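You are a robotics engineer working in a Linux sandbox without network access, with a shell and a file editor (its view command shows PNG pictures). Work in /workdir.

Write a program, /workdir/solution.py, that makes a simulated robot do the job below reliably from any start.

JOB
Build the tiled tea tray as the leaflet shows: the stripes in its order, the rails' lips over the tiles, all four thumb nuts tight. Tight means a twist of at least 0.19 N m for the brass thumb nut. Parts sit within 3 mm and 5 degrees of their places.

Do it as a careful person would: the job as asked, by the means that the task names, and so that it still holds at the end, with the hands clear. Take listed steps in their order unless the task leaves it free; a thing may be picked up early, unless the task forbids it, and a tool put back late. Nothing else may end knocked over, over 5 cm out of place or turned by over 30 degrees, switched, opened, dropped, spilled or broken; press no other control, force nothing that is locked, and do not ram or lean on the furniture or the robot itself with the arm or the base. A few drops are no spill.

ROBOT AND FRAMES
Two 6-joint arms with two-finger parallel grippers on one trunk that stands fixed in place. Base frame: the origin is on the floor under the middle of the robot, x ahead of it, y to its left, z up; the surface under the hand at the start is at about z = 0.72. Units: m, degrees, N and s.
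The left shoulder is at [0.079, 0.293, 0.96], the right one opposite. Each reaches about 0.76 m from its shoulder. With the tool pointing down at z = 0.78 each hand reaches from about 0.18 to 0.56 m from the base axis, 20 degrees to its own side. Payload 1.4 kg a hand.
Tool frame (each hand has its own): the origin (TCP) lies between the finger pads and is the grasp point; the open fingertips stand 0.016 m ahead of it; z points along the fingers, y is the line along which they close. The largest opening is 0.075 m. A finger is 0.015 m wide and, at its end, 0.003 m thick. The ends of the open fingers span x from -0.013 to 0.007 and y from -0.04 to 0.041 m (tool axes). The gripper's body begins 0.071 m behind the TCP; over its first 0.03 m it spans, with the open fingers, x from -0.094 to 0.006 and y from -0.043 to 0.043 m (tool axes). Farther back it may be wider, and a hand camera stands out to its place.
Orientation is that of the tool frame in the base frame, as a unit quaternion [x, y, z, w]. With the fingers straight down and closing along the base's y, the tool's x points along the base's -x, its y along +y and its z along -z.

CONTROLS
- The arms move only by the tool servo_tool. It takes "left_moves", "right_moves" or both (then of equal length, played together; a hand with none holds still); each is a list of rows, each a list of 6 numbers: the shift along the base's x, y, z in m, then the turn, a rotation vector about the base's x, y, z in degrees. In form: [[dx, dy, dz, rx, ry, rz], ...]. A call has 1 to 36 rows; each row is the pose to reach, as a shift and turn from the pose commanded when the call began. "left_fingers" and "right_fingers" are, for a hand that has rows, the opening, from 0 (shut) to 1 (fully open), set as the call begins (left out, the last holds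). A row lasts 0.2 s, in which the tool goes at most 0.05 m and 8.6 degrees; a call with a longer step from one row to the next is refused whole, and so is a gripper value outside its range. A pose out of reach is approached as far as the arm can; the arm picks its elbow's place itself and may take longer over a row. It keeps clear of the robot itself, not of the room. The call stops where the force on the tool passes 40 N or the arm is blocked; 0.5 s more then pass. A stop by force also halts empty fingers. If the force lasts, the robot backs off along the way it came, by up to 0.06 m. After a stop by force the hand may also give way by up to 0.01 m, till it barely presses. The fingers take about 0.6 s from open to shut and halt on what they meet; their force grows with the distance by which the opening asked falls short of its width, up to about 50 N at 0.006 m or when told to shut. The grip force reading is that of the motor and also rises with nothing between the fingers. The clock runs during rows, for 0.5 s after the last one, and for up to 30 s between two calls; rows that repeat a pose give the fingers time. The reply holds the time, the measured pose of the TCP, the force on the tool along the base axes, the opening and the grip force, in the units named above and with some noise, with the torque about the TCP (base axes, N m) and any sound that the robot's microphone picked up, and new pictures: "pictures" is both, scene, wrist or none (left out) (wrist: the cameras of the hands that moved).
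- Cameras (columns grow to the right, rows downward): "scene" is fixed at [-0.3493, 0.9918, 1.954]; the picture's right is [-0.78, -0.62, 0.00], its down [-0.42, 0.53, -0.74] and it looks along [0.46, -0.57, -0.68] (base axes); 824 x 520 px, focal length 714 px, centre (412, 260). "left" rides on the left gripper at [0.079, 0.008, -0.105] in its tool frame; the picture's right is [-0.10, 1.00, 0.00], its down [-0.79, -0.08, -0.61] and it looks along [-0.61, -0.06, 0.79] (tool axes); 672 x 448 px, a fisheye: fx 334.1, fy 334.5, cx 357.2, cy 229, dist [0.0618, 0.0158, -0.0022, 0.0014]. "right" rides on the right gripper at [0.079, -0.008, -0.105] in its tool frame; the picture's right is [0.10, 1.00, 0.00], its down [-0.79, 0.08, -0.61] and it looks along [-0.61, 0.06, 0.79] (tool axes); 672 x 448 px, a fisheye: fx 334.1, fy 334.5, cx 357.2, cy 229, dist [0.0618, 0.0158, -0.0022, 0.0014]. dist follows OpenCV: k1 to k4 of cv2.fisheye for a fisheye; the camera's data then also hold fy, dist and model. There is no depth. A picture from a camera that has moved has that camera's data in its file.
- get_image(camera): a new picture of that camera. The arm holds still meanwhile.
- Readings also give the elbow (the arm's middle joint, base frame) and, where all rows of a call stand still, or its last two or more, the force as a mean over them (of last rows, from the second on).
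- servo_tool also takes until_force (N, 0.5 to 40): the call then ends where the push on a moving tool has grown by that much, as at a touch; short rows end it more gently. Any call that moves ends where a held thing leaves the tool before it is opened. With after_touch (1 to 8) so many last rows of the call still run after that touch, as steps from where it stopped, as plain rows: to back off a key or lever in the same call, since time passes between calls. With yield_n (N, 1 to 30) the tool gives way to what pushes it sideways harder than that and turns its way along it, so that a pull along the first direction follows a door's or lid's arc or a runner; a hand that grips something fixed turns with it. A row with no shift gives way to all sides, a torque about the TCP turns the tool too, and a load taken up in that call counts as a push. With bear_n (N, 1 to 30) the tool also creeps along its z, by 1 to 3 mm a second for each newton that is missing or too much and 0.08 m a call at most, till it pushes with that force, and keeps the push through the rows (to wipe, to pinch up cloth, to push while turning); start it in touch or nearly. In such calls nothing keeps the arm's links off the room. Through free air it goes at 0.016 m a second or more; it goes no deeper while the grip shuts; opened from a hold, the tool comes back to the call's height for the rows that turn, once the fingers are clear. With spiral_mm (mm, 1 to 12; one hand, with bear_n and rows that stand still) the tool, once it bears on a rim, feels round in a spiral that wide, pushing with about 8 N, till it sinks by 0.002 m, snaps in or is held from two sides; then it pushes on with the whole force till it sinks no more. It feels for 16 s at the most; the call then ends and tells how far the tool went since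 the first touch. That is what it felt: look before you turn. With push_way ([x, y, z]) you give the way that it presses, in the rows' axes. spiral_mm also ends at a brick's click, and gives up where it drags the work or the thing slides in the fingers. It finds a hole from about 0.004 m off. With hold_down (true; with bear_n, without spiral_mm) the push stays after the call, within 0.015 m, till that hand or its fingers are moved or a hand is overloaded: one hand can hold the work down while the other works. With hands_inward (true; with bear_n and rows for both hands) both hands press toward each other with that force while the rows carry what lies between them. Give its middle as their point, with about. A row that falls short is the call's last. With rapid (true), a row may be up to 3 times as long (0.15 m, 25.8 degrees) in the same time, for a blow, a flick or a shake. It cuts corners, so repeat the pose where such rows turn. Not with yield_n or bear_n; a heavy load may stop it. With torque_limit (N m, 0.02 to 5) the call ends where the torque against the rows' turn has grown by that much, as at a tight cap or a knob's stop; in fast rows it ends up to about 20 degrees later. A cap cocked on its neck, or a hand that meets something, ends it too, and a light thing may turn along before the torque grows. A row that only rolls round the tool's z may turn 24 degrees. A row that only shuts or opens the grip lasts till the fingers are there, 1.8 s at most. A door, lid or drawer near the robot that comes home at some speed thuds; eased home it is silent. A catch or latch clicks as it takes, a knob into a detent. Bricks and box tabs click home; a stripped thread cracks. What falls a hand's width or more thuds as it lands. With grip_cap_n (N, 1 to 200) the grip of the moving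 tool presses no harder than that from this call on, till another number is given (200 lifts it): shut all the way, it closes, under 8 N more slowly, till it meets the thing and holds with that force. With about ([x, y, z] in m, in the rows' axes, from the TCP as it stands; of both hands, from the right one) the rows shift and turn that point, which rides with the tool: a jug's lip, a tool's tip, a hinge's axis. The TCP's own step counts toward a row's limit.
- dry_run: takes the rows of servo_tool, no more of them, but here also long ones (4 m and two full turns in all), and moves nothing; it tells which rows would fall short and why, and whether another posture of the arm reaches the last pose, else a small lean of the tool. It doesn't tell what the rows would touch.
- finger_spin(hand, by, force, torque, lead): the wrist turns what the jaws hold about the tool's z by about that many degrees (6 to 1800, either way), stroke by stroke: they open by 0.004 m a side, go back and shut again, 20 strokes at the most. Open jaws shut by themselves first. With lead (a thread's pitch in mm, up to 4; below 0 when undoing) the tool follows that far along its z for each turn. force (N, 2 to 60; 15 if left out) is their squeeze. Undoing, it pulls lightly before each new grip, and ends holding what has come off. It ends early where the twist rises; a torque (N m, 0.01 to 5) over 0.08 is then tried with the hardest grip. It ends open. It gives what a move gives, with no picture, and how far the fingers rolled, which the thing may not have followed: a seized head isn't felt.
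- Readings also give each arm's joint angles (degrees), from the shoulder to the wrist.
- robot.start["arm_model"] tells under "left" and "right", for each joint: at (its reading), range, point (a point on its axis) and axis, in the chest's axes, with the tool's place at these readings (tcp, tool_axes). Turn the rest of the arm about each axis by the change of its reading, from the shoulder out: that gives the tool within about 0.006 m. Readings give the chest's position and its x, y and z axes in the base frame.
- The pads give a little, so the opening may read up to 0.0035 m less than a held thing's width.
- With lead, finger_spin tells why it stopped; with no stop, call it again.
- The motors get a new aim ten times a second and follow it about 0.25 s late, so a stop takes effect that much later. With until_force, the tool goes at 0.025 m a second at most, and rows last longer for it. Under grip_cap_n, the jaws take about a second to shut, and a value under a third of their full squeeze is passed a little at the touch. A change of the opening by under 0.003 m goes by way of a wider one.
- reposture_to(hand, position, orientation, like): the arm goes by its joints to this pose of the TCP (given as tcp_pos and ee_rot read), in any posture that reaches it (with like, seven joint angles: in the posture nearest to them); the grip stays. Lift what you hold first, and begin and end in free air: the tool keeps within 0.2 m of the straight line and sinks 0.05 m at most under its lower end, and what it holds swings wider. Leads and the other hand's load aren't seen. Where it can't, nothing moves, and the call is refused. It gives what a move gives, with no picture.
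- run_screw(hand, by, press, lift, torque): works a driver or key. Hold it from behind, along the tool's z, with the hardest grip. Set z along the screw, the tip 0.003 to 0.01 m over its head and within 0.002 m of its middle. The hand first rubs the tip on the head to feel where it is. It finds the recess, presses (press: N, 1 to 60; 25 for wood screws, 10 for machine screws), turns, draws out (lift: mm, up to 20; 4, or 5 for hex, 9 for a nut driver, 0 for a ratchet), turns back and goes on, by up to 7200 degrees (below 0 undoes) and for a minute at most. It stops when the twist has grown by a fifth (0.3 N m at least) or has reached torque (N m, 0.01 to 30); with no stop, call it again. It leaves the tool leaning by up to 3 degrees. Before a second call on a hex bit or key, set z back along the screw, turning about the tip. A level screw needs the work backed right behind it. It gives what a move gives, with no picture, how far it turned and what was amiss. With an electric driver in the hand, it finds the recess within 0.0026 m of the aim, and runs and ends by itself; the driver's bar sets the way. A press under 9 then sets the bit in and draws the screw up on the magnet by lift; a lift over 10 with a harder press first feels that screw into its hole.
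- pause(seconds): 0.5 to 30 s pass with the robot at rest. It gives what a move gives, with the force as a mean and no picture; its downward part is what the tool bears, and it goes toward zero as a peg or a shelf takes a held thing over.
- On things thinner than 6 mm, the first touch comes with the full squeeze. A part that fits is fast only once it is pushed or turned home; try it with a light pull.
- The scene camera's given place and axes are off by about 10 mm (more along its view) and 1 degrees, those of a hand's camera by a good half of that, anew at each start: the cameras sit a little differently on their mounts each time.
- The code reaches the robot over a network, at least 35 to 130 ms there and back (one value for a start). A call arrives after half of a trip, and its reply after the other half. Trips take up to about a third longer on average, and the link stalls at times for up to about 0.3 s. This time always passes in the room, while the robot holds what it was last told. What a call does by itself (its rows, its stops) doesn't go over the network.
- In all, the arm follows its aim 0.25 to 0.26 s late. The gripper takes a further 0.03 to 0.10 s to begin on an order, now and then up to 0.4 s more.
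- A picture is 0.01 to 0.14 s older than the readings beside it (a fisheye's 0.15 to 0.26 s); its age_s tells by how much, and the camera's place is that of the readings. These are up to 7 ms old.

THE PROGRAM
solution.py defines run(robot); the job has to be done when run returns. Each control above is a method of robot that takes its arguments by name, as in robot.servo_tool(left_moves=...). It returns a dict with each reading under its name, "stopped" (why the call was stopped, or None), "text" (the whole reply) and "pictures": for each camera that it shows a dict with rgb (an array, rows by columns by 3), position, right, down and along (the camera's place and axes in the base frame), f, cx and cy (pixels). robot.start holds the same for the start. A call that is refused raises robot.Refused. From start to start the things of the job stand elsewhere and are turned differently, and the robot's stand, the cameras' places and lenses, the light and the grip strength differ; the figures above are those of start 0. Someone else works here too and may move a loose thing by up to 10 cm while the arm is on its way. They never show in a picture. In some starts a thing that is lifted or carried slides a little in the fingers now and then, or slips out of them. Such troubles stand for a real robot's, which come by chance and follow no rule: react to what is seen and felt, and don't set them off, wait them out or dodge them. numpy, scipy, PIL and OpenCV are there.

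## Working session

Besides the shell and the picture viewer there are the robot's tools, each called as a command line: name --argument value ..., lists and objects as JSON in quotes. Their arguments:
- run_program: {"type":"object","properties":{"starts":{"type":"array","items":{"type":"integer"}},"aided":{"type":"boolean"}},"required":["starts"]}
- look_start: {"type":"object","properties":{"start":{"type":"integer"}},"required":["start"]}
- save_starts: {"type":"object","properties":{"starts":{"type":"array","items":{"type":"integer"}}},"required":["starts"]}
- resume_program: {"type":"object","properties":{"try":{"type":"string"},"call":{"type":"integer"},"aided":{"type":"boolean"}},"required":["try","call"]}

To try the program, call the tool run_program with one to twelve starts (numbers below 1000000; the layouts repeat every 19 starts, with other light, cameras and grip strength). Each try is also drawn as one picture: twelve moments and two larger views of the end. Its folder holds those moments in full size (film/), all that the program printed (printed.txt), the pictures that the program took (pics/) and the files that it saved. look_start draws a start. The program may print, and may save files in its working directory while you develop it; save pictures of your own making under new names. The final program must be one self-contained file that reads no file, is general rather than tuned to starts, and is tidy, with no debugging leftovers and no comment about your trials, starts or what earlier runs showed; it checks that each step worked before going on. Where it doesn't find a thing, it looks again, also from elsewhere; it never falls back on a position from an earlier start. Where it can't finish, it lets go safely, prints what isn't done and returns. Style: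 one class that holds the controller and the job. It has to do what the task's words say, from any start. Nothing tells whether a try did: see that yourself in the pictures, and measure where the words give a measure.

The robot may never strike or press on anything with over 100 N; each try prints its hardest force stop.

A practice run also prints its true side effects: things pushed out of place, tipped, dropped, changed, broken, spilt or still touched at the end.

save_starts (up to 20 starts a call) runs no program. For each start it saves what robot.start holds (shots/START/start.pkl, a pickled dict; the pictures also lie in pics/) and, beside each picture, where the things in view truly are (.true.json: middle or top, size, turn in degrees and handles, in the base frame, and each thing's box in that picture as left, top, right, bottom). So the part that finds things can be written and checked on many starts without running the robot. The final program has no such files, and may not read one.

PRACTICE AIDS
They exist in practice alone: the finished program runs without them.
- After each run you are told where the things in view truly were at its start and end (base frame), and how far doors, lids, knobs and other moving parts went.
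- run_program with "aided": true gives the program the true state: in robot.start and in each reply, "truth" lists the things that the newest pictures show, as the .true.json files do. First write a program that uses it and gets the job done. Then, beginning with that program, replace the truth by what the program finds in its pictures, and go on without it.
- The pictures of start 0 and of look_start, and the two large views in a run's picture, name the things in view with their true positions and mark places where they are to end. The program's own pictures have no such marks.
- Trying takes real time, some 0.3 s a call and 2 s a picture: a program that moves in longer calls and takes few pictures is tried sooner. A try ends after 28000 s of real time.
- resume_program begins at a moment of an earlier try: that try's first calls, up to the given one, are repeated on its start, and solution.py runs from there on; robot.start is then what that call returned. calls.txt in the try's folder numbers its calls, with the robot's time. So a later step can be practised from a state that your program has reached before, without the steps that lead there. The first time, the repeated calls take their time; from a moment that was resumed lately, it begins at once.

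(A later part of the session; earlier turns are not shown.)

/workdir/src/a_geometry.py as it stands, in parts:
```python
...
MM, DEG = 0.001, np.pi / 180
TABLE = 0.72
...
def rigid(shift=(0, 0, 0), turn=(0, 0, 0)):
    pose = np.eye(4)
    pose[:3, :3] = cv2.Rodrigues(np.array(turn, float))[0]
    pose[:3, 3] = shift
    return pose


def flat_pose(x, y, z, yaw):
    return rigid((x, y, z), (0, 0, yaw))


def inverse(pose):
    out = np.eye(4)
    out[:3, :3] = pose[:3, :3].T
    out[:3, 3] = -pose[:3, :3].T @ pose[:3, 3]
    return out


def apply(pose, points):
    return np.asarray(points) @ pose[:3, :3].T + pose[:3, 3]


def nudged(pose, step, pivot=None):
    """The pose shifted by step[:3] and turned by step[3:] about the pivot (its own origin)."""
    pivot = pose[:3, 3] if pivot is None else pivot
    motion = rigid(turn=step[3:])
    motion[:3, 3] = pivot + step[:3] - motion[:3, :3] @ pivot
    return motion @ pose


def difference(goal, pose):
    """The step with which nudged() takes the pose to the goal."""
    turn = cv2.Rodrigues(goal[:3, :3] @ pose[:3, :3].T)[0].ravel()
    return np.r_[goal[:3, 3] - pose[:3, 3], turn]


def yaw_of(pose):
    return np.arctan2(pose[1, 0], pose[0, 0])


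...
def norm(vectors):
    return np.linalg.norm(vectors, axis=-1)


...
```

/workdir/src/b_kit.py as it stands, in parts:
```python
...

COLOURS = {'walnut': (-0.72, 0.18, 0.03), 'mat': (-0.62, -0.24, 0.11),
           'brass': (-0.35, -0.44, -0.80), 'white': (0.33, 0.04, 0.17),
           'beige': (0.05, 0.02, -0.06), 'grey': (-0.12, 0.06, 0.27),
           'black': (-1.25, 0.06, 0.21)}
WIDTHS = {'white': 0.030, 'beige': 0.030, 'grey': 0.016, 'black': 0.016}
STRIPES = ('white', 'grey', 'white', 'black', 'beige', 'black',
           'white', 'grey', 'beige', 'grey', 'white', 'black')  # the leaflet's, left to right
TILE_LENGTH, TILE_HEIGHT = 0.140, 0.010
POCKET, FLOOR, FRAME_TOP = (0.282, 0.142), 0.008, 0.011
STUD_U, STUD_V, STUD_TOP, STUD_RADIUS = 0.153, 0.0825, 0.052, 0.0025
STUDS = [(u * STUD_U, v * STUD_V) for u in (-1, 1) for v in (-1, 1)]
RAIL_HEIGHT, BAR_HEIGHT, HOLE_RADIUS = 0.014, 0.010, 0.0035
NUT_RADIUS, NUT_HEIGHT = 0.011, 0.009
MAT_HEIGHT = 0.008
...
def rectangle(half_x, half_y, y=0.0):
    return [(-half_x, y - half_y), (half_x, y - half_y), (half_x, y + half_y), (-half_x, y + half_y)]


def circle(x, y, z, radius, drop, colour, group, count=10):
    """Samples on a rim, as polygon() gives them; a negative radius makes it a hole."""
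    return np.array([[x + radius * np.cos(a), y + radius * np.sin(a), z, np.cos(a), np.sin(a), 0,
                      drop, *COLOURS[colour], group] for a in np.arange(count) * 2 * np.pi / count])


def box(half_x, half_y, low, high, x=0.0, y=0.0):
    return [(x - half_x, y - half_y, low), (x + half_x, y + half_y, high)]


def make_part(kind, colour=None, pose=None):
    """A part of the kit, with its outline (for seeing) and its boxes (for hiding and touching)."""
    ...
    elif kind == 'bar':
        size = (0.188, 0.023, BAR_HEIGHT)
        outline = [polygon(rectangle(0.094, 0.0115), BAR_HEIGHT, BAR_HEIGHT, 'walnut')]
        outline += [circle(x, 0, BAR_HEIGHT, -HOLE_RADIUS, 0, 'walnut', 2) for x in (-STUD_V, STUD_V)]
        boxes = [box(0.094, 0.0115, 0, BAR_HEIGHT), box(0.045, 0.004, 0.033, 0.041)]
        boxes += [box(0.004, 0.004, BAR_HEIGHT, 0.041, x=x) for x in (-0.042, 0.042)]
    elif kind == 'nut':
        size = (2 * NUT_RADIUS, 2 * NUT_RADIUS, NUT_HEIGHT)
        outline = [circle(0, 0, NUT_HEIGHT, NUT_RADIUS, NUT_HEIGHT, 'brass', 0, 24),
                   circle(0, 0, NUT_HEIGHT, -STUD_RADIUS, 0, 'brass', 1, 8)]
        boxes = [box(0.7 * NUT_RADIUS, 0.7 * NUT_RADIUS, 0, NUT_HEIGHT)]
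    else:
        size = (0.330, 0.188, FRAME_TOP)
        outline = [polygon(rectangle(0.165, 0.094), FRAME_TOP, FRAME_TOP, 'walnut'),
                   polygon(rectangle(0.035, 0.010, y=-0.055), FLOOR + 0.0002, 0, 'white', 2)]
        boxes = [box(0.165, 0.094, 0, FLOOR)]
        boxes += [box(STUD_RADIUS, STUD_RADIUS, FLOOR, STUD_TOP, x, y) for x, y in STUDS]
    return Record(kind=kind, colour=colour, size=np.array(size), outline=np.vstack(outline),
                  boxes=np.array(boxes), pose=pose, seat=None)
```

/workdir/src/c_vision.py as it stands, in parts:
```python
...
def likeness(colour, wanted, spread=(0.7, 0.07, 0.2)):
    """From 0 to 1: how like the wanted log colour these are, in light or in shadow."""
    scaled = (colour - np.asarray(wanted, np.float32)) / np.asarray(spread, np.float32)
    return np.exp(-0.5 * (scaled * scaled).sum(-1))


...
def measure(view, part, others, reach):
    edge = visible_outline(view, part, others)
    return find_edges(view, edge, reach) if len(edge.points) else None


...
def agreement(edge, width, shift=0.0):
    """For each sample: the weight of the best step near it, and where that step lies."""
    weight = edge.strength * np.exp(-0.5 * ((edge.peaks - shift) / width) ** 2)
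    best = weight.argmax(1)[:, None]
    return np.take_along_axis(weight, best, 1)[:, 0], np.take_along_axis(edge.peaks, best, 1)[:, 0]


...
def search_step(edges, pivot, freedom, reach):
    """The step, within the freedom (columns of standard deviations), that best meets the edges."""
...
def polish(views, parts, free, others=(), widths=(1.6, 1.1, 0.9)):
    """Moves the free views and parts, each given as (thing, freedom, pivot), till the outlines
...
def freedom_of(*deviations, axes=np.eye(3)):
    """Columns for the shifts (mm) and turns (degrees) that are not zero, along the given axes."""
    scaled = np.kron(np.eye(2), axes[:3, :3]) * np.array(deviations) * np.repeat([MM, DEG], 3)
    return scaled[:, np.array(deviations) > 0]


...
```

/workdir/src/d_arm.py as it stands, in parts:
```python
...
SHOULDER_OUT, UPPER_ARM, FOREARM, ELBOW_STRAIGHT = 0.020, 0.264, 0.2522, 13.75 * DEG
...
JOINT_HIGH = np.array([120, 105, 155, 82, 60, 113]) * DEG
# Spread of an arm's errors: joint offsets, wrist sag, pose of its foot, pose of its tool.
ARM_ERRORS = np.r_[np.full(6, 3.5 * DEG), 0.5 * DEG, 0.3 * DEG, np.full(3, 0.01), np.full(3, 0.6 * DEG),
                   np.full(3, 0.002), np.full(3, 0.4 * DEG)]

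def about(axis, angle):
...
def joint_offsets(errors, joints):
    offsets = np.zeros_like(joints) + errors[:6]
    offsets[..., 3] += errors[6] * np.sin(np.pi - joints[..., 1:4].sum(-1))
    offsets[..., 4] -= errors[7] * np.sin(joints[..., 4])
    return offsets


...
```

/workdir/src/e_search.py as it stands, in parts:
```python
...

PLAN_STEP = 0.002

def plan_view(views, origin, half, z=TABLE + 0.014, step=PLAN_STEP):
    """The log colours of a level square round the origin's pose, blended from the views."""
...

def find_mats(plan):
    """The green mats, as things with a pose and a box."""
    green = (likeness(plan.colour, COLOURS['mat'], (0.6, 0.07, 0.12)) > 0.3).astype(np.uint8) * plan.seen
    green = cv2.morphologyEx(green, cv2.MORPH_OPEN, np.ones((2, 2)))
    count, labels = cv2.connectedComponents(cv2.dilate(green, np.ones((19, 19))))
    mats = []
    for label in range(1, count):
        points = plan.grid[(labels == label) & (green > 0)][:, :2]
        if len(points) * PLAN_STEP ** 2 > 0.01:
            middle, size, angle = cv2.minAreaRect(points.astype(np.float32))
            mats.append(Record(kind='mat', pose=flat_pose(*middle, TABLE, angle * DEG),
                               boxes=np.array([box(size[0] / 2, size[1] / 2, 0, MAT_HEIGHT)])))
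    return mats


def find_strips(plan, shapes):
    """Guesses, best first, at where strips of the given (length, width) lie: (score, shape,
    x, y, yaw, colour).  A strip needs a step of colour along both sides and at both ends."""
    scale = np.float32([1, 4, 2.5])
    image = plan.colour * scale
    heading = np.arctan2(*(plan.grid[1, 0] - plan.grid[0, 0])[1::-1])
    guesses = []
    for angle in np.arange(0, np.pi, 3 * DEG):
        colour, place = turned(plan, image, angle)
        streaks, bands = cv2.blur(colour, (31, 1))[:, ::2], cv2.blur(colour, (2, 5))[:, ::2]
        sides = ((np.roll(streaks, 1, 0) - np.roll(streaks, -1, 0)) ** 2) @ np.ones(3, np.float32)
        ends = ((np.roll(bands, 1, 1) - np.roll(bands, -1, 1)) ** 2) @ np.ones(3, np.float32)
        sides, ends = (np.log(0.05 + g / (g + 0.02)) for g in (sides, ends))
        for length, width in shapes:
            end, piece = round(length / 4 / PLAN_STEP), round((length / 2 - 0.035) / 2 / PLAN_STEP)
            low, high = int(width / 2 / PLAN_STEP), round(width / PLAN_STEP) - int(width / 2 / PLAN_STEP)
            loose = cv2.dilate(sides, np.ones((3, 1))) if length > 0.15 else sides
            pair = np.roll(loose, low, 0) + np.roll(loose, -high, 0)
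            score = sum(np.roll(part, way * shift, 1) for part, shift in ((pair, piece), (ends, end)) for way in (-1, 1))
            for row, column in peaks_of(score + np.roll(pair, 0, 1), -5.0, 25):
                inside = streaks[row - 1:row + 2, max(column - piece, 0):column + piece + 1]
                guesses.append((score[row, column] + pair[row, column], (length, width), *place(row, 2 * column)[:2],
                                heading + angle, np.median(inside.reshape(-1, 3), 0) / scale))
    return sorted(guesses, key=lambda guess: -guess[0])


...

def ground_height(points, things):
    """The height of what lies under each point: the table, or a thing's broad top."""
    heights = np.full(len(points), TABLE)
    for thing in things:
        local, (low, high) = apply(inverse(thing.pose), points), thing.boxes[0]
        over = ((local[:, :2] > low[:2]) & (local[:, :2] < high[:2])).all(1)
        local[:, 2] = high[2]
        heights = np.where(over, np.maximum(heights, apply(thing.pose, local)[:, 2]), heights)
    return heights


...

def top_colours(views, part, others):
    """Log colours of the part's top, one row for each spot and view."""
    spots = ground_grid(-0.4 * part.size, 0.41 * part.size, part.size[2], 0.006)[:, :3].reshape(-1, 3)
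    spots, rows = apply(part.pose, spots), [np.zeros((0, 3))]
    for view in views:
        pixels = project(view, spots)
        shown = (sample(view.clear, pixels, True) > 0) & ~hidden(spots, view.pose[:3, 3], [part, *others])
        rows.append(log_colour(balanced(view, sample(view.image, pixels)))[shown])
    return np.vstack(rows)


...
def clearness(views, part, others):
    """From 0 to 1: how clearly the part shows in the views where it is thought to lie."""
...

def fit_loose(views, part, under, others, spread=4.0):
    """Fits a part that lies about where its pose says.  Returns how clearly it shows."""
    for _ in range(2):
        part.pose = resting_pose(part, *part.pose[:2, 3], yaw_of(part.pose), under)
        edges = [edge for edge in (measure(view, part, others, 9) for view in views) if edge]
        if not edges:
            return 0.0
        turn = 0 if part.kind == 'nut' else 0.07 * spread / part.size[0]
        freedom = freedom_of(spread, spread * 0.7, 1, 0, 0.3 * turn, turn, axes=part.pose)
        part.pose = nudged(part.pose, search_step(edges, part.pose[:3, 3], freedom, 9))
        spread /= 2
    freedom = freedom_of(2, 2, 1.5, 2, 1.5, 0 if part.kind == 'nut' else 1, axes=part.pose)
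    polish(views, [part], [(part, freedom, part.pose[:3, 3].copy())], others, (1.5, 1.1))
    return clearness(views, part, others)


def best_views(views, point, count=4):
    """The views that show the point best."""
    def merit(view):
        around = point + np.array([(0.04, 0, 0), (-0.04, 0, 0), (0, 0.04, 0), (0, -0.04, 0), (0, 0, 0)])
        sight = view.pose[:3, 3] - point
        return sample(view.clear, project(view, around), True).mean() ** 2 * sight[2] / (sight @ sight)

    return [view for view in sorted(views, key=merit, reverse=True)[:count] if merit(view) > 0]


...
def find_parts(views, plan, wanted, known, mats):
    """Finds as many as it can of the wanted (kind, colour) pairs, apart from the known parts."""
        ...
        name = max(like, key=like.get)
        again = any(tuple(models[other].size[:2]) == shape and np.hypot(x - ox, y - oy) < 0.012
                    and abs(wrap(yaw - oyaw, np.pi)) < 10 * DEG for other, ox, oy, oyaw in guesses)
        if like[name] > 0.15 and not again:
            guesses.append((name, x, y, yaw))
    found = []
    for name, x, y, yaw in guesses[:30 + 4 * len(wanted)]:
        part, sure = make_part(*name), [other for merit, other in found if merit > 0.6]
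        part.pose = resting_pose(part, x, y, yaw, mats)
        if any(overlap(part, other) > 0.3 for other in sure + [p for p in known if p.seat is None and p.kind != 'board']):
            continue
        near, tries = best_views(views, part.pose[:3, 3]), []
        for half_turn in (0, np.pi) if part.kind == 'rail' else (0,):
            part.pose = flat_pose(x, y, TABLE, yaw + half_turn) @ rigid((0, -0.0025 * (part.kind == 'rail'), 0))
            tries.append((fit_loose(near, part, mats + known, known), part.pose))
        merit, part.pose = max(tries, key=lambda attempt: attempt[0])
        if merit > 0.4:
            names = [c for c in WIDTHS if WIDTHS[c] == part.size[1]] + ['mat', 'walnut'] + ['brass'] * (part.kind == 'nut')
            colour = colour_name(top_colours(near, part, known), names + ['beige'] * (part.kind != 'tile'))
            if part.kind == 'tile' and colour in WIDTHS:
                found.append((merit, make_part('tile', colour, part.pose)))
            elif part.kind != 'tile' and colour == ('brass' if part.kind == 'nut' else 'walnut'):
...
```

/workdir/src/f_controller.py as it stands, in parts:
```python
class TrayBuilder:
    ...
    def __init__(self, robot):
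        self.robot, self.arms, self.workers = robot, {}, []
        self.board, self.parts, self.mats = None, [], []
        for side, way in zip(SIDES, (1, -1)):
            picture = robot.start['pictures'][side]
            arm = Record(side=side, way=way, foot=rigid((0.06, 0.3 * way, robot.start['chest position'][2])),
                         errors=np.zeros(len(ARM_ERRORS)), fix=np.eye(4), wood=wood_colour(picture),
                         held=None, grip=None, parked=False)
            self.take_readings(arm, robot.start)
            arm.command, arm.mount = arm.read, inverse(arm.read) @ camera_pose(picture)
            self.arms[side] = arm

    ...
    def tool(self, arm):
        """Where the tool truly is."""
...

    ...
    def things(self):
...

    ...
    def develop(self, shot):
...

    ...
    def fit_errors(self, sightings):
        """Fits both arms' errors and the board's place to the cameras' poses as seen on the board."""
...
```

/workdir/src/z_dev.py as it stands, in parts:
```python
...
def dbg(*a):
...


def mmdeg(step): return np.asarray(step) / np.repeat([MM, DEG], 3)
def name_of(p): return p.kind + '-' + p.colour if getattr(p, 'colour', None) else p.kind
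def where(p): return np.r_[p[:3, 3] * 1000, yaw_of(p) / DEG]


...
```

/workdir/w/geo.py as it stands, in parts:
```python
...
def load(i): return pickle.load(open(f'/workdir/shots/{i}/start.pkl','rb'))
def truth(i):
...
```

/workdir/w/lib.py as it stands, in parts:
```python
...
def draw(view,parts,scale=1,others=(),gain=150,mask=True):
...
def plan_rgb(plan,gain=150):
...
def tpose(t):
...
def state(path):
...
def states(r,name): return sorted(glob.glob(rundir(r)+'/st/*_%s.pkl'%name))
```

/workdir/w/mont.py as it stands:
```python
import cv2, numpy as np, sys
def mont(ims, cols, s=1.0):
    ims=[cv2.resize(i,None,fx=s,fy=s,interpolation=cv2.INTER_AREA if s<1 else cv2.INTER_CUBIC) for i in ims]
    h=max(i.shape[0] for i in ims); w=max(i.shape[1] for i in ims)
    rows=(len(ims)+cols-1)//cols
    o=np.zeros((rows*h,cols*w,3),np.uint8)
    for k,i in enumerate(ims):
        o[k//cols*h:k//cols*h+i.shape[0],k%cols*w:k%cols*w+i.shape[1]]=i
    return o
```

```bash
cd /workdir; python - <<'E'
import re
def sub(f,a,b):
    s=open(f).read(); assert s.count(a)==1,(f,a,s.count(a)); open(f,'w').write(s.replace(a,b))
k='src/b_kit.py'
sub(k,"""COLOURS = {'walnut': (-0.72, 0.18, 0.03), 'mat': (-0.62, -0.24, 0.11),
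           'brass': (-0.35, -0.44, -0.80), 'white': (0.33, 0.04, 0.17),
           'beige': (0.05, 0.02, -0.06), 'grey': (-0.12, 0.06, 0.27),
           'black': (-1.25, 0.06, 0.21)}""","""COLOURS = {'walnut': (-0.75, 0.17, -0.02), 'mat': (-0.62, -0.24, 0.11), 'brass': (-0.5, -0.43, -0.9),
           'white': (0.33, 0.04, 0.20), 'beige': (0.08, 0.01, -0.05), 'grey': (-0.02, 0.05, 0.26),
           'black': (-1.05, 0.06, 0.20)}""")
sub(k,"TILE_LENGTH, TILE_HEIGHT =","KIT = [('tile', colour) for colour in STRIPES] + [('rail', None)] * 2 + [('bar', None)] * 2 + [('nut', None)] * 4\nTILE_LENGTH, TILE_HEIGHT =")
sub(k,"0.014, 0.010, 0.0035","0.014, 0.010, 0.00325")
sub(k,"NUT_RADIUS, NUT_HEIGHT = 0.011, 0.009","NUT_RADIUS, NUT_HEIGHT, NUT_RIM = 0.0128, 0.012, 0.009")
sub(k,"circle(0, 0, NUT_HEIGHT, NUT_RADIUS, NUT_HEIGHT, 'brass', 0, 24)","circle(0, 0, NUT_HEIGHT, NUT_RADIUS, NUT_RIM, 'brass', 0, 24)")
sub(k,"circle(0, 0, NUT_HEIGHT, -STUD_RADIUS, 0, 'brass', 1, 8)","circle(0, 0, NUT_HEIGHT, -0.0029, 0, 'brass', 1, 8)")
sub(k,"box(0.7 * NUT_RADIUS, 0.7 * NUT_RADIUS, 0, NUT_HEIGHT)]","box(x * NUT_RADIUS, y * NUT_RADIUS, 0, NUT_HEIGHT) for x, y in ((0.9, 0.42), (0.42, 0.9), (0.7, 0.7))]")
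sub(k,"""        boxes += [box(STUD_RADIUS,""","""        boxes += [box(0.165, 0.0115, 0, FRAME_TOP, y=y) for y in (-STUD_V, STUD_V)]
        boxes += [box(0.012, 0.094, 0, FRAME_TOP, x=x) for x in (-STUD_U, STUD_U)]
        boxes += [box(STUD_RADIUS,""")
sub(k,"pose=pose, seat=None)","pose=pose, fitted=False)")
sub(k,"POCKET, FLOOR, FRAME_TOP = (0.282, 0.142), 0.008, 0.011","POCKET, FLOOR, FRAME_TOP = 0.282, 0.008, 0.011")
open(k,'a').write('''

def stripe_place(index):
    """A tile's pose on the board; the pocket's slack is shared between the gaps and the two ends."""
    widths = [WIDTHS[colour] for colour in STRIPES]
    u = sum(widths[:index]) + widths[index] / 2 - sum(widths) / 2 + (index - 5.5) * 0.25 * MM
    return flat_pose(u, 0, FLOOR, np.pi / 2)
''')
d='src/d_arm.py'
sub(d,"""# Spread of an arm's errors: joint offsets, wrist sag, pose of its foot, pose of its tool.
ARM_ERRORS = np.r_[np.full(6, 3.5 * DEG), 0.5 * DEG, 0.3 * DEG, np.full(3, 0.01), np.full(3, 0.6 * DEG),
                   np.full(3, 0.002), np.full(3, 0.4 * DEG)]""","""# Spread of an arm's errors: joint offsets, wrist sag, pose of its foot and of its tool, arm sag.
ARM_ERRORS = np.r_[np.full(6, 3.5 * DEG), 0.5 * DEG, 0.3 * DEG, np.full(3, 0.01), np.full(3, 0.6 * DEG),
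                   np.full(3, 0.002), np.full(3, 0.4 * DEG), np.full(2, 0.6 * DEG)]""")
sub(d,"""    offsets[..., 3] += errors[6] * np.sin(np.pi - joints[..., 1:4].sum(-1))
""","""    upper, fore = np.sin(joints[..., 1]), np.sin(joints[..., 1:3].sum(-1) - ELBOW_STRAIGHT)
    hand = np.sin(joints[..., 1:4].sum(-1))
    offsets[..., 1] += errors[20] * (upper + 0.6 * fore + 0.15 * hand - 1)
    offsets[..., 2] += errors[21] * (fore + 0.25 * hand - 1)
    offsets[..., 3] += errors[6] * hand
""")
e='src/e_search.py'
s=open(e).read()
i=s.index('def find_strips'); j=s.index('def find_mats')
s=s[:j]+'''def block(kind, pose, boxes):
    return Record(kind=kind, pose=pose, boxes=np.array(boxes))


def find_mats(plan):
    """The green mats, as things with a pose and a box."""
    green = (likeness(plan.colour, COLOURS['mat'], (0.6, 0.07, 0.12)) > 0.3).astype(np.uint8) * plan.seen
    green = cv2.morphologyEx(green, cv2.MORPH_OPEN, np.ones((2, 2)))
    count, labels = cv2.connectedComponents(cv2.dilate(green, np.ones((19, 19))))
    mats = []
    for label in range(1, count):
        points = plan.grid[(labels == label) & (green > 0)][:, :2]
        if len(points) * PLAN_STEP ** 2 > 0.01:
            middle, size, angle = cv2.minAreaRect(points.astype(np.float32))
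            mats.append(block('mat', flat_pose(*middle, TABLE, angle * DEG),
                              [box(size[0] / 2 - MM, size[1] / 2 - MM, 0, MAT_HEIGHT)]))
    return mats


def find_clutter(plan, board, things):
    """Whatever else stands beside or behind the kit, as rows of boxes."""
    bare = likeness(cv2.blur(plan.colour, (3, 3)), (-0.1, 0, 0), (0.9, 0.05, 0.075)) > 0.25
    local = apply(inverse(board.pose), plan.grid)
    other = ~bare & plan.seen & (local[..., 1] > -0.07)
    other &= (ground_height(plan.grid.reshape(-1, 3), things, 0.006) == TABLE).reshape(other.shape)
    other = cv2.morphologyEx(other.astype(np.uint8), cv2.MORPH_OPEN, np.ones((19, 19)), borderValue=0)
    count, labels = cv2.connectedComponents(other)
    clutter = []
    for label in range(1, count):
        u, v = local[labels == label][:, :2].T
        bands = np.floor((v - v.min()) / 0.01)
        if len(u) * PLAN_STEP ** 2 > 0.004:
            clutter.append(block('clutter', board.pose, [
                [(u[bands == k].min(), v[bands == k].min(), 0), (u[bands == k].max(), v[bands == k].max(), CLUTTER_HEIGHT)]
                for k in np.unique(bands)]))
    return clutter


'''+s[i:]
i=s.index('def ground_height'); j=s.index('def top_colours')
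s=s[:i]+'''def ground_height(points, things, margin=0.0):
    """The height of what lies under each point; the things count as wider by the margin."""
    heights = np.full(len(points), TABLE)
    for thing in things:
        local = apply(inverse(thing.pose), points)
        for low, high in thing.boxes:
            over = ((local[:, :2] > low[:2] - margin) & (local[:, :2] < high[:2] + margin)).all(1)
            if over.any():
                local[:, 2] = high[2]
                heights = np.where(over, np.maximum(heights, apply(thing.pose, local)[:, 2]), heights)
    return heights


def resting_pose(part, x, y, yaw, things, margin=0.0):
    """How the part lies there: on the two places that carry it, on both sides of its middle."""
    pose = flat_pose(x, y, TABLE, yaw)
    if part.kind == 'nut':
        return flat_pose(x, y, ground_height(pose[None, :3, 3], things, margin)[0], yaw)
    along = np.linspace(-0.49, 0.49, 40) * part.size[0]
    spots = np.vstack([np.c_[along, np.full(40, side * part.size[1]), 0 * along] for side in (-0.3, 0.3)])
    heights = ground_height(apply(pose, spots), things, margin).reshape(2, 40).max(0)
    slopes = (heights[20:] - heights[:20, None]) / (along[20:] - along[:20, None])
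    middles = heights[20:] - slopes * along[20:]
    pair = np.unravel_index(middles.argmax(), middles.shape)
    return flat_pose(x, y, middles[pair], yaw) @ about(1, -np.arctan(slopes[pair]))


'''+s[j:]
i=s.index('def fit_loose'); j=s.index('def best_views')
s=s[:i]+'''def shift_to_edges(views, part, others, freedom, reach, pivot=None):
    edges = [edge for edge in (measure(view, part, others, reach) for view in views) if edge]
    if edges:
        pivot = part.pose[:3, 3] if pivot is None else pivot
        part.pose = nudged(part.pose, search_step(edges, pivot, freedom, reach), pivot)


def fit_loose(views, part, under, others, spread=4.0, reach=9):
    """Fits a part that lies about where its pose says, on those things.  Returns how clearly it shows."""
    def rest(margin):
        return resting_pose(part, *part.pose[:2, 3], yaw_of(part.pose), under, margin)

    def fit(pose, spread, tilt=0.0):
        part.pose, turn = pose, 0 if part.kind == 'nut' else 0.07 * spread / part.size[0]
        for share in (1.0, 0.3)[:1 + (tilt > 0)]:
            shift_to_edges(views, part, others, share * freedom_of(
                spread, spread * 0.7, 0.4 + tilt / 3, tilt, tilt, turn, axes=pose), reach)
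        freedom = freedom_of(2, 2, 0.5 + tilt / 4, 1.5 + tilt / 3, 0.4 + tilt / 3, turn > 0, axes=part.pose)
        polish(views, [part], [(part, freedom, part.pose[:3, 3].copy())], others, (1.5, 1.1))
        return clearness(views, part, others) - 0.06 * (tilt > 0), part.pose

    tries = [fit(part.pose, spread)]
    rests = [rest(margin) for margin in (0.005, -0.005)]
    if not np.allclose(*rests, atol=0.003) or abs(rests[0][2, 3] - part.pose[2, 3]) > 0.001:
        tries += [fit(pose, spread / 2) for pose in rests]
    if part.kind == 'nut' and np.ptp([rest(margin)[2, 3] for margin in (-0.012, 0.014)]) > 0.002:
        tries += [fit(pose, spread / 2, 12.0) for pose in rests]
    merit, part.pose = max(tries, key=lambda attempt: attempt[0])
    return merit


'''+s[j:]
s=s.replace("PLAN_STEP = 0.002","PLAN_STEP, CLUTTER_HEIGHT = 0.002, 0.085")
s=s.replace("[p for p in known if p.seat is None and p.kind != 'board']","known")
s=s.replace("part.pose = flat_pose(x, y, TABLE, yaw + half_turn) @","part.pose = resting_pose(part, x, y, yaw + half_turn, mats + known) @")
s=s.replace("part.pose = resting_pose(part, x, y, yaw, mats)\n","part.pose = resting_pose(part, x, y, yaw, mats + [p for p in known if p.fitted or p.kind == 'board'])\n")
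s+='''

def align_views(views, board, parts):
    """Fits the views and the parts to one another.  Returns each view's information matrix."""
    for view in views:
        edges = [edge for edge in (measure(view, part, [], 7) for part in (board, *parts)) if edge]
        if edges:
            pivot = np.vstack([edge.points for edge in edges]).mean(0)
            view.pose = nudged(view.pose, -search_step(edges, pivot, freedom_of(2, 2, 2, 0.3, 0.3, 0.3), 7), pivot)
    freedom = freedom_of(3, 3, 3, 0.6, 0.6, 0.6)
    free = [(view, freedom, view.pose[:3, 3].copy()) for view in views]
    free += [(part, freedom_of(4, 4, 0.4, 0.5, 0.3, 1.5, axes=part.pose), part.pose[:3, 3].copy()) for part in parts]
    information, scale = polish(views, [board, *parts], free, widths=(3, 2, 1.3)), np.linalg.inv(freedom)
    return [scale.T @ information[k:k + 6, k:k + 6] @ scale for k in range(0, 6 * len(views), 6)]
'''
open(e,'w').write(s)
f='src/f_controller.py'
s=open(f).read()
s+='''        self.take_stock(sightings, shots)

    def take_stock(self, sightings, shots):
        """Finds the mats and the parts in the survey's pictures, and refines the calibration on them."""
        shots, board = sightings + shots, self.board
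        views = [self.develop(shot) for shot in shots]
        for _ in range(2):
            plan = plan_view(views, board.pose @ rigid((0, 0.11, 0)), (0.64, 0.31))
            self.mats = find_mats(plan)
            self.parts += find_parts(views, plan, self.missing(), self.things(), self.mats)
            for part in self.parts:
                fit_loose(best_views(views, part.pose[:3, 3]), part, [board, *self.mats], [], 1.5, 5)
            weights = align_views(views, board, self.parts)
        self.clutter = find_clutter(plan, board, self.things() + self.mats)
        for shot, view, weight in zip(shots, views, weights):
            shot.on_board, shot.weight = inverse(board.pose) @ view.pose, weight
        to_board = inverse(board.pose)
        self.fit_errors(shots)
        for thing in self.parts + self.mats + self.clutter:
            thing.pose = board.pose @ to_board @ thing.pose
        dbg('stock', len(self.parts), 'missing', self.missing())  #dbg
        return views, plan  #dbg

    def missing(self):
        names = list(KIT)
        for part in self.parts:
            names.remove((part.kind, part.colour))
        return names
'''
s=s.replace("self.board, self.parts, self.mats = None, [], []","self.board, self.parts, self.mats, self.clutter = None, [], [], []")
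open(f,'w').write(s)
E
cat > w/s5.py <<'E'
from lib import *
ims=[]; out={}
for a in sys.argv[1:]:
    s=int(a.split('start')[-1]) if 'start' in a else int(a)
    b,(sight,shots)=state(states(a if 'start' in a else '005_start%d'%s,'shots')[0])
    for arm in b.arms.values(): arm.errors=np.r_[arm.errors,0,0][:22]
    b.board=make_part('board',pose=b.board.pose); b.clutter=[]
    t0=time.time(); o=b.board.pose@rigid((0,.11,0))
    views,plan=b.take_stock(sight,shots); parts=b.parts; out[s]=b
    T=[tpose(t) for t in truth(s%19)]; tb=[t for t in T if t.kind=='board'][0]
    M=b.board.pose@inverse(tb.pose); back=o@rigid((0,-.11,0))@inverse(b.board.pose)
    print('==',s,len(parts),b.missing(),'time %.1f'%(time.time()-t0),mmdeg(difference(tb.pose,b.board.pose)))
    im=cv2.resize(plan_rgb(plan),None,fx=1.4,fy=1.4)
    inv=inverse(o)@back
    def px(P): q=apply(inv,P); return np.c_[(q[:,0]+.64)/.002+.5,(.31-q[:,1])/.002-.5]*1.4
    for p in parts:
        t=min(T,key=lambda t:norm((M@t.pose)[:3,3]-p.pose[:3,3])); d=mmdeg(difference(M@t.pose,p.pose))
        ok=name_of(t)==name_of(p) and norm(d[:2])<5
        if not ok and p.kind not in('nut','bar') or p.merit<.55 or p.pose[2,2]<.999 or ok and abs(d[2])>1: print('  ',name_of(p),'%.2f'%p.merit,d[:3] if ok else where(p.pose),'tilt %.1f'%(np.arccos(p.pose[2,2])/DEG))
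        cv2.polylines(im,[px(apply(p.pose,np.c_[rectangle(*p.size[:2]/2),np.zeros(4)])).round().astype(np.int32)],True,(0,255,0) if ok else (255,0,255),1)
    for m in b.mats+b.clutter:
      for lo,hi in m.boxes: cv2.polylines(im,[px(apply(m.pose,np.array([(lo[0],lo[1],0),(hi[0],lo[1],0),(hi[0],hi[1],0),(lo[0],hi[1],0)]))).round().astype(np.int32)],True,(255,255,0),1)
    ims.append(im)
    pickle.dump(vars(b),open('w/world%d.pkl'%(s%19),'wb'))
cv2.imwrite('w/a.png',mont(ims,2))
E
python w/s5.py 19 20 24 31 34 36
```

```text
== 19 19 [('tile', 'beige')] time 40.7 [0.29 1.56 0.   0.   0.   0.14]
   rail 0.61 [0.18 0.84 1.88] tilt 1.2
   rail 0.61 [0.13 0.75 1.73] tilt 1.3
   tile-white 0.90 [0.37 0.11 1.97] tilt 0.3
   tile-grey 0.87 [-0.32 -0.26  2.04] tilt 1.5
   tile-white 0.87 [ 0.31 -0.65  1.99] tilt 1.8
   tile-beige 0.84 [ 0.39 -0.31  2.13] tilt 1.1
   tile-white 0.77 [-0.14 -1.61  1.74] tilt 1.0
   tile-white 0.73 [-0.18 -0.78  1.65] tilt 0.4
   tile-black 0.68 [0.14 0.1  2.14] tilt 0.6
   tile-black 0.66 [-0.22 -1.72  2.93] tilt 1.1
   tile-grey 0.66 [-0.28 -1.8   1.66] tilt 0.8
   tile-grey 0.65 [-0.25 -1.52  1.76] tilt 9.7
   nut 0.64 [ 293.36 -480.93  719.82   -0.08] tilt 2.6
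   tile-black 0.57 [ 0.09 -1.35  1.87] tilt 0.1
== 20 20 [] time 36.7 [-1.68 -2.15  0.    0.    0.    0.05]
   rail 0.57 [0.38 0.79 2.5 ] tilt 0.5
   rail 0.48 [0.36 0.9  2.4 ] tilt 0.8
   tile-grey 0.79 [0.61 0.28 1.53] tilt 1.8
   tile-white 0.78 [-0.78 -0.15  1.62] tilt 5.0
   bar 0.49 [-0.3   1.23  1.14] tilt 0.4
   bar 0.48 [ 167.5  -751.77  726.8   -45.14] tilt 0.8
   nut 0.48 [  -1.19 -558.36  722.3    -0.2 ] tilt 3.2
   nut 0.43 [ -31.33 -600.84  718.56    0.08] tilt 15.6
== 24 20 [] time 37.6 [-5.46  5.43  0.    0.    0.    1.08]
   rail 0.58 [-1.04  0.56  1.64] tilt 0.7
   rail 0.53 [-0.9   0.77  1.78] tilt 1.1
   tile-white 0.78 [ 2.67 -0.56  2.2 ] tilt 1.9
   tile-beige 0.72 [ 1.94 -0.09  2.39] tilt 0.9
   tile-grey 0.71 [ 2.22 -0.01  2.21] tilt 1.9
   tile-black 0.64 [2.   0.4  2.12] tilt 0.2
   tile-white 0.62 [ 1.38 -1.31  1.77] tilt 1.2
   tile-grey 0.61 [ 1.75 -2.39  1.91] tilt 1.4
   tile-grey 0.58 [ 0.87 -1.15  1.92] tilt 0.6
   tile-white 0.58 [ 2.04 -2.22  2.07] tilt 1.6
   tile-black 0.57 [ 2.3  -1.47  3.2 ] tilt 0.4
   tile-white 0.55 [1.2  0.41 1.96] tilt 1.1
   tile-black 0.53 [-0.15 -1.53  2.18] tilt 1.3
   tile-beige 0.48 [ 2.23 -1.51  1.92] tilt 1.0
== 31 19 [('bar', None)] time 38.4 [-6.56  5.78  0.    0.    0.    0.58]
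   rail 0.63 [0.16 0.64 1.79] tilt 0.7
   rail 0.61 [0.05 0.78 1.85] tilt 0.9
   tile-black 0.73 [-0.77 -0.51  2.12] tilt 1.6
   tile-white 0.71 [-0.24 -1.14  1.89] tilt 0.7
   tile-grey 0.71 [-0.3  -0.47  1.98] tilt 0.1
   tile-grey 0.71 [ 0.11 -0.45  2.56] tilt 0.6
   tile-white 0.69 [-0.54 -1.93  2.13] tilt 0.8
   tile-white 0.69 [ 0.03 -1.84  2.29] tilt 1.0
   tile-grey 0.66 [-0.49 -2.26  1.91] tilt 1.7
   tile-black 0.64 [-0.49 -1.    2.  ] tilt 1.9
   tile-beige 0.58 [ 0.09 -1.51  2.21] tilt 1.1
   tile-black 0.55 [ 0.55 -1.1   2.91] tilt 0.2
   tile-beige 0.51 [-0.21 -1.34  1.99] tilt 0.7
   tile-white 0.47 [-0.02 -1.04  2.19] tilt 0.6
== 34 18 [('tile', 'beige'), ('bar', None)] time 46.7 [-2.89  6.8   0.    0.    0.    0.75]
   rail 0.59 [0.88 1.14 1.46] tilt 1.3
   rail 0.51 [1.23 0.92 1.34] tilt 1.2
   tile-white 0.90 [-1.2  -0.74  2.33] tilt 1.8
   tile-grey 0.85 [-1.86 -0.39  2.06] tilt 0.7
   tile-beige 0.81 [-1.13 -0.32  2.46] tilt 1.2
   tile-white 0.80 [-1.94 -0.3   2.34] tilt 1.2
   tile-white 0.77 [-0.72  1.01  1.5 ] tilt 0.6
   tile-black 0.69 [-1.45 -0.98  3.  ] tilt 1.6
   tile-grey 0.65 [-0.99 -0.34  2.28] tilt 2.1
   tile-black 0.64 [-1.4  -0.05  2.15] tilt 1.1
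   nut 0.62 [ 340.67 -416.67  721.21    0.12] tilt 3.7
   tile-grey 0.60 [-1.16  0.54  2.11] tilt 0.8
   tile-black 0.52 [-0.71 -0.14  2.26] tilt 0.4
   tile-white 0.50 [-0.75  0.1   2.11] tilt 0.7
== 36 19 [('bar', None)] time 45.1 [6.47 5.   0.   0.   0.   1.11]
   rail 0.55 [-1.56 -0.41  1.77] tilt 0.6
   rail 0.40 [-1.15 -0.34  1.72] tilt 0.7
   tile-white 0.84 [ 2.17 -1.22  2.09] tilt 0.5
   tile-grey 0.83 [ 2.74 -1.61  2.12] tilt 1.4
   tile-beige 0.81 [ 3.12 -1.71  2.23] tilt 0.8
   tile-white 0.80 [ 3.5  -2.09  2.11] tilt 1.2
   tile-white 0.79 [ 1.97 -2.56  1.87] tilt 0.6
   tile-black 0.75 [ 1.29 -2.03  2.  ] tilt 2.1
   tile-white 0.72 [ 2.77 -3.29  1.96] tilt 0.6
   tile-black 0.72 [ 3.45 -2.32  2.86] tilt 2.8
   tile-grey 0.71 [ 1.46 -3.92  1.75] tilt 0.2
   tile-black 0.68 [ 2.65 -1.34  2.05] tilt 0.4
   tile-grey 0.61 [ 1.24 -2.82  1.98] tilt 0.2
   tile-beige 0.53 [ 2.45 -2.82  1.98] tilt 0.6
```

View /workdir/w/a.png

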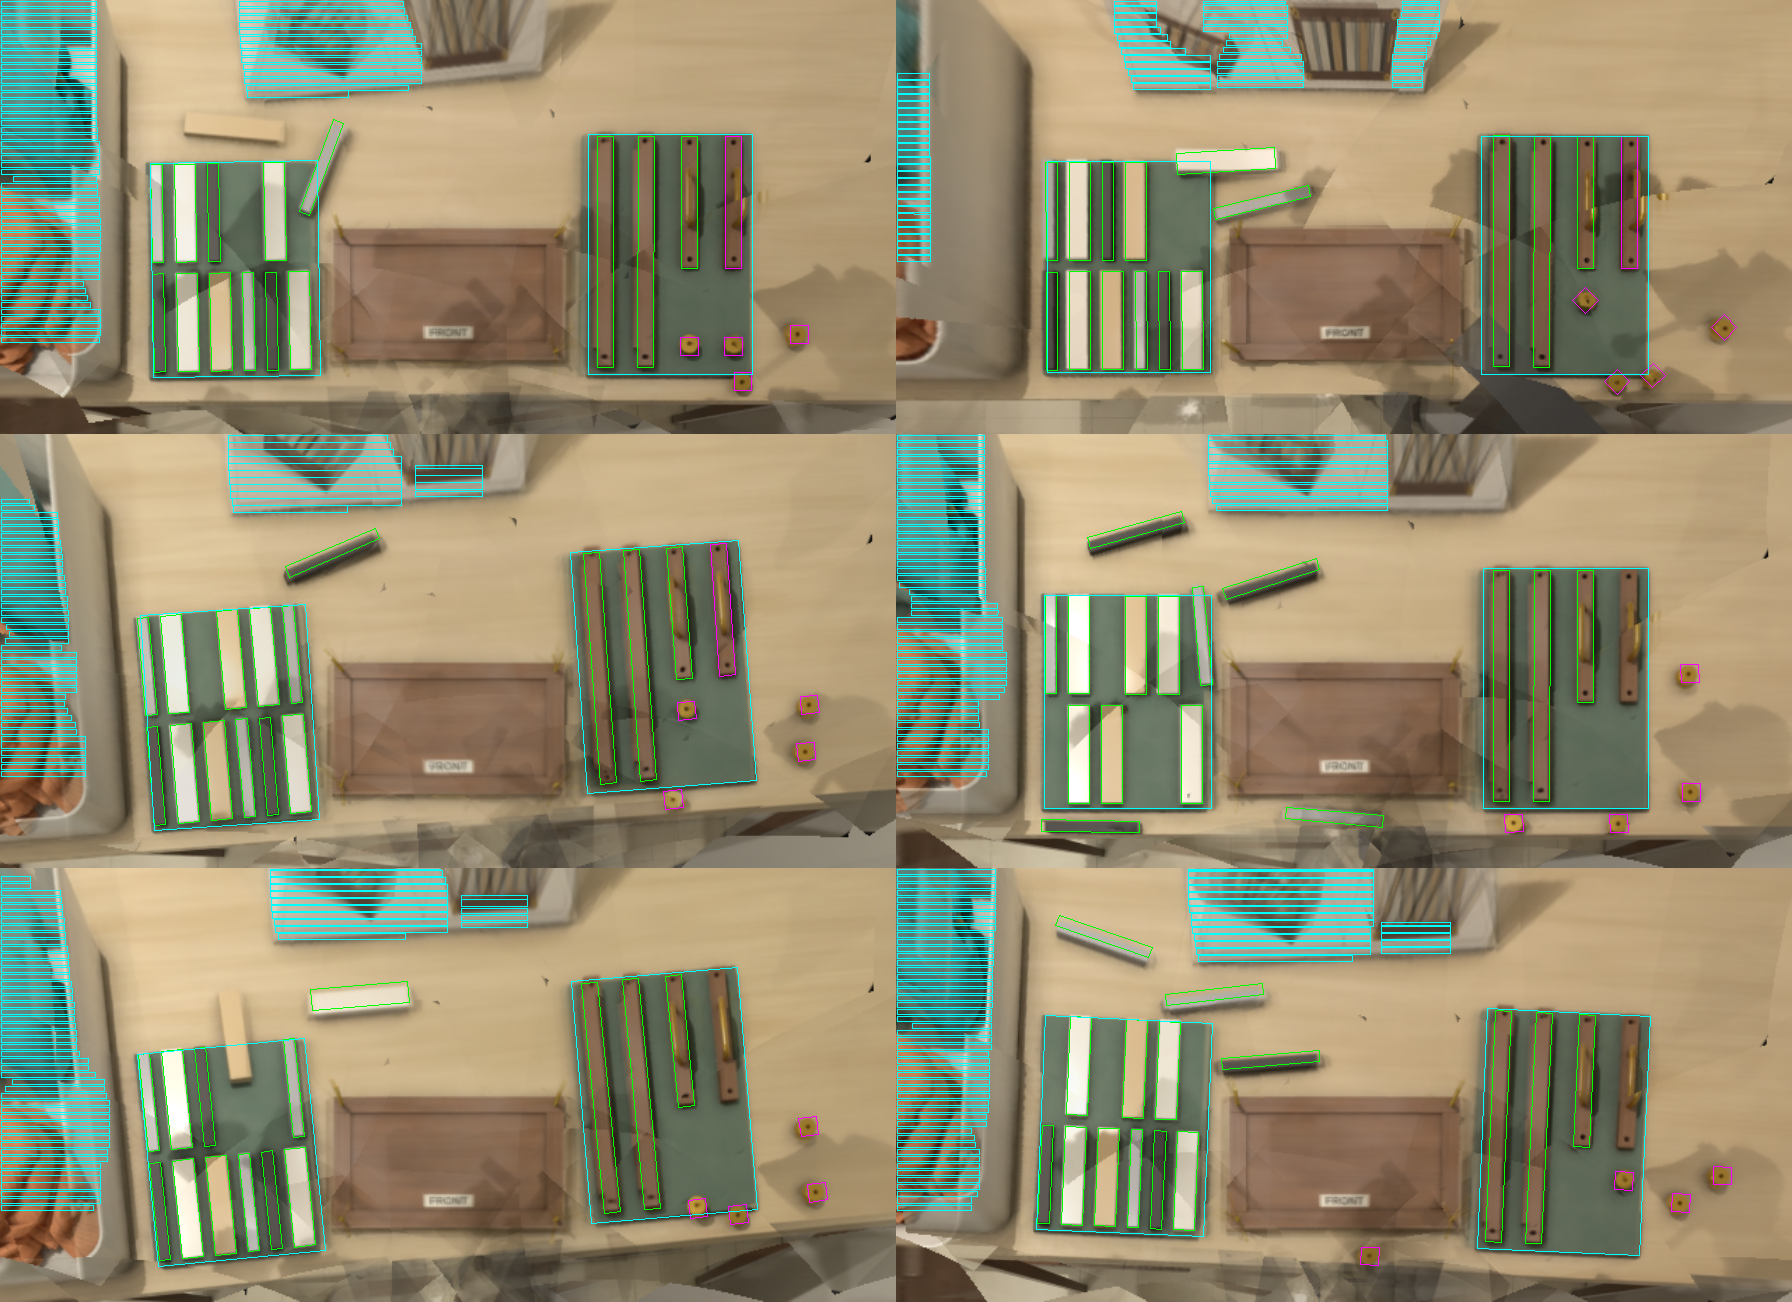

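```bash
cd /workdir; cat > w/s12.py <<'E'
from lib import *
import lib
D=pickle.load(open('w/sv.pkl','rb'))
for s,(b,views,parts,mats) in D.items():
    strips=[make_part(p.kind,p.colour,p.pose) for p in parts if p.kind!='nut' and p.pose[2,2]>.9995]
    for p in strips: p.pose=flat_pose(*p.pose[:2,3],.728 if p.pose[2,3]>.724 else .72,yaw_of(p.pose))
    bd=make_part('board',pose=b.board.pose)
    # board as independent pieces: top outline, label, bottom outline
    top=make_part('board',pose=bd.pose); top.kind='x'; top.outline=top.outline[top.outline[:,10]<2]; top.outline[:,6]=0
    lab=make_part('board',pose=bd.pose); lab.kind='x'; lab.outline=lab.outline[lab.outline[:,10]>=2]
    top.boxes=lab.boxes=bd.boxes[5:]
    free=[(v,freedom_of(3,3,3,.6,.6,.6),v.pose[:3,3].copy()) for v in views]+[(p,freedom_of(3,3,0,0,0,1),p.pose[:3,3].copy()) for p in strips]
    free+=[(p,freedom_of(1,1,3,0,0,0),p.pose[:3,3].copy()) for p in (top,lab)]
    polish(views,[top,lab]+strips,free,widths=(2,2,1.5,1.5,1.1,1.1,1,1))
    print(s,'top',mmdeg(difference(top.pose,bd.pose))[:3],'label',mmdeg(difference(lab.pose,bd.pose))[:3])
    # side by side residuals of top outline, outward in mm
    res={}
    for v in views[:14]:
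        e=measure(v,top,strips,3)
        if e is None: continue
        w,o=agreement(e,1.3); loc=apply(inverse(top.pose),e.points); sl=-(e.slope*e.inward).sum(1)
        for k,m in dict(l=loc[:,0]<-.164,r=loc[:,0]>.164,f=loc[:,1]<-.093,b=loc[:,1]>.093).items():
            m=m&(w>.4)
            if m.sum()>4: res.setdefault(k,[]).append(np.median(o[m]/sl[m])*1000)
    print({k:'%.2f±%.2f'%(np.mean(x),np.std(x)) for k,x in res.items()})
    if s==19:
        v=views[4]; im=draw(v,[top,lab],3,gain=260); cv2.imwrite('w/a.png',im[:900])
E
python w/s12.py
```

```text
19 top [-0.31  0.08  1.72] label [-0.26 -0.17  2.02]
{'l': '0.07±0.28', 'r': '-0.03±0.25', 'f': '-0.01±0.09', 'b': '-0.06±0.12'}
24 top [-0.35  0.2   1.71] label [-0.54 -0.21  2.15]
{'l': '-0.08±0.19', 'r': '-0.01±0.13', 'f': '-0.09±0.12', 'b': '-0.12±0.16'}
31 top [-0.25  0.09  1.94] label [-0.32 -0.33  2.33]
{'l': '-0.10±0.21', 'r': '-0.02±0.16', 'f': '-0.02±0.12', 'b': '-0.03±0.13'}
36 top [-0.41  0.    1.86] label [-0.4  -0.39  2.08]
{'l': '-0.07±0.18', 'r': '-0.02±0.08', 'f': '-0.02±0.07', 'b': '-0.05±0.14'}
```

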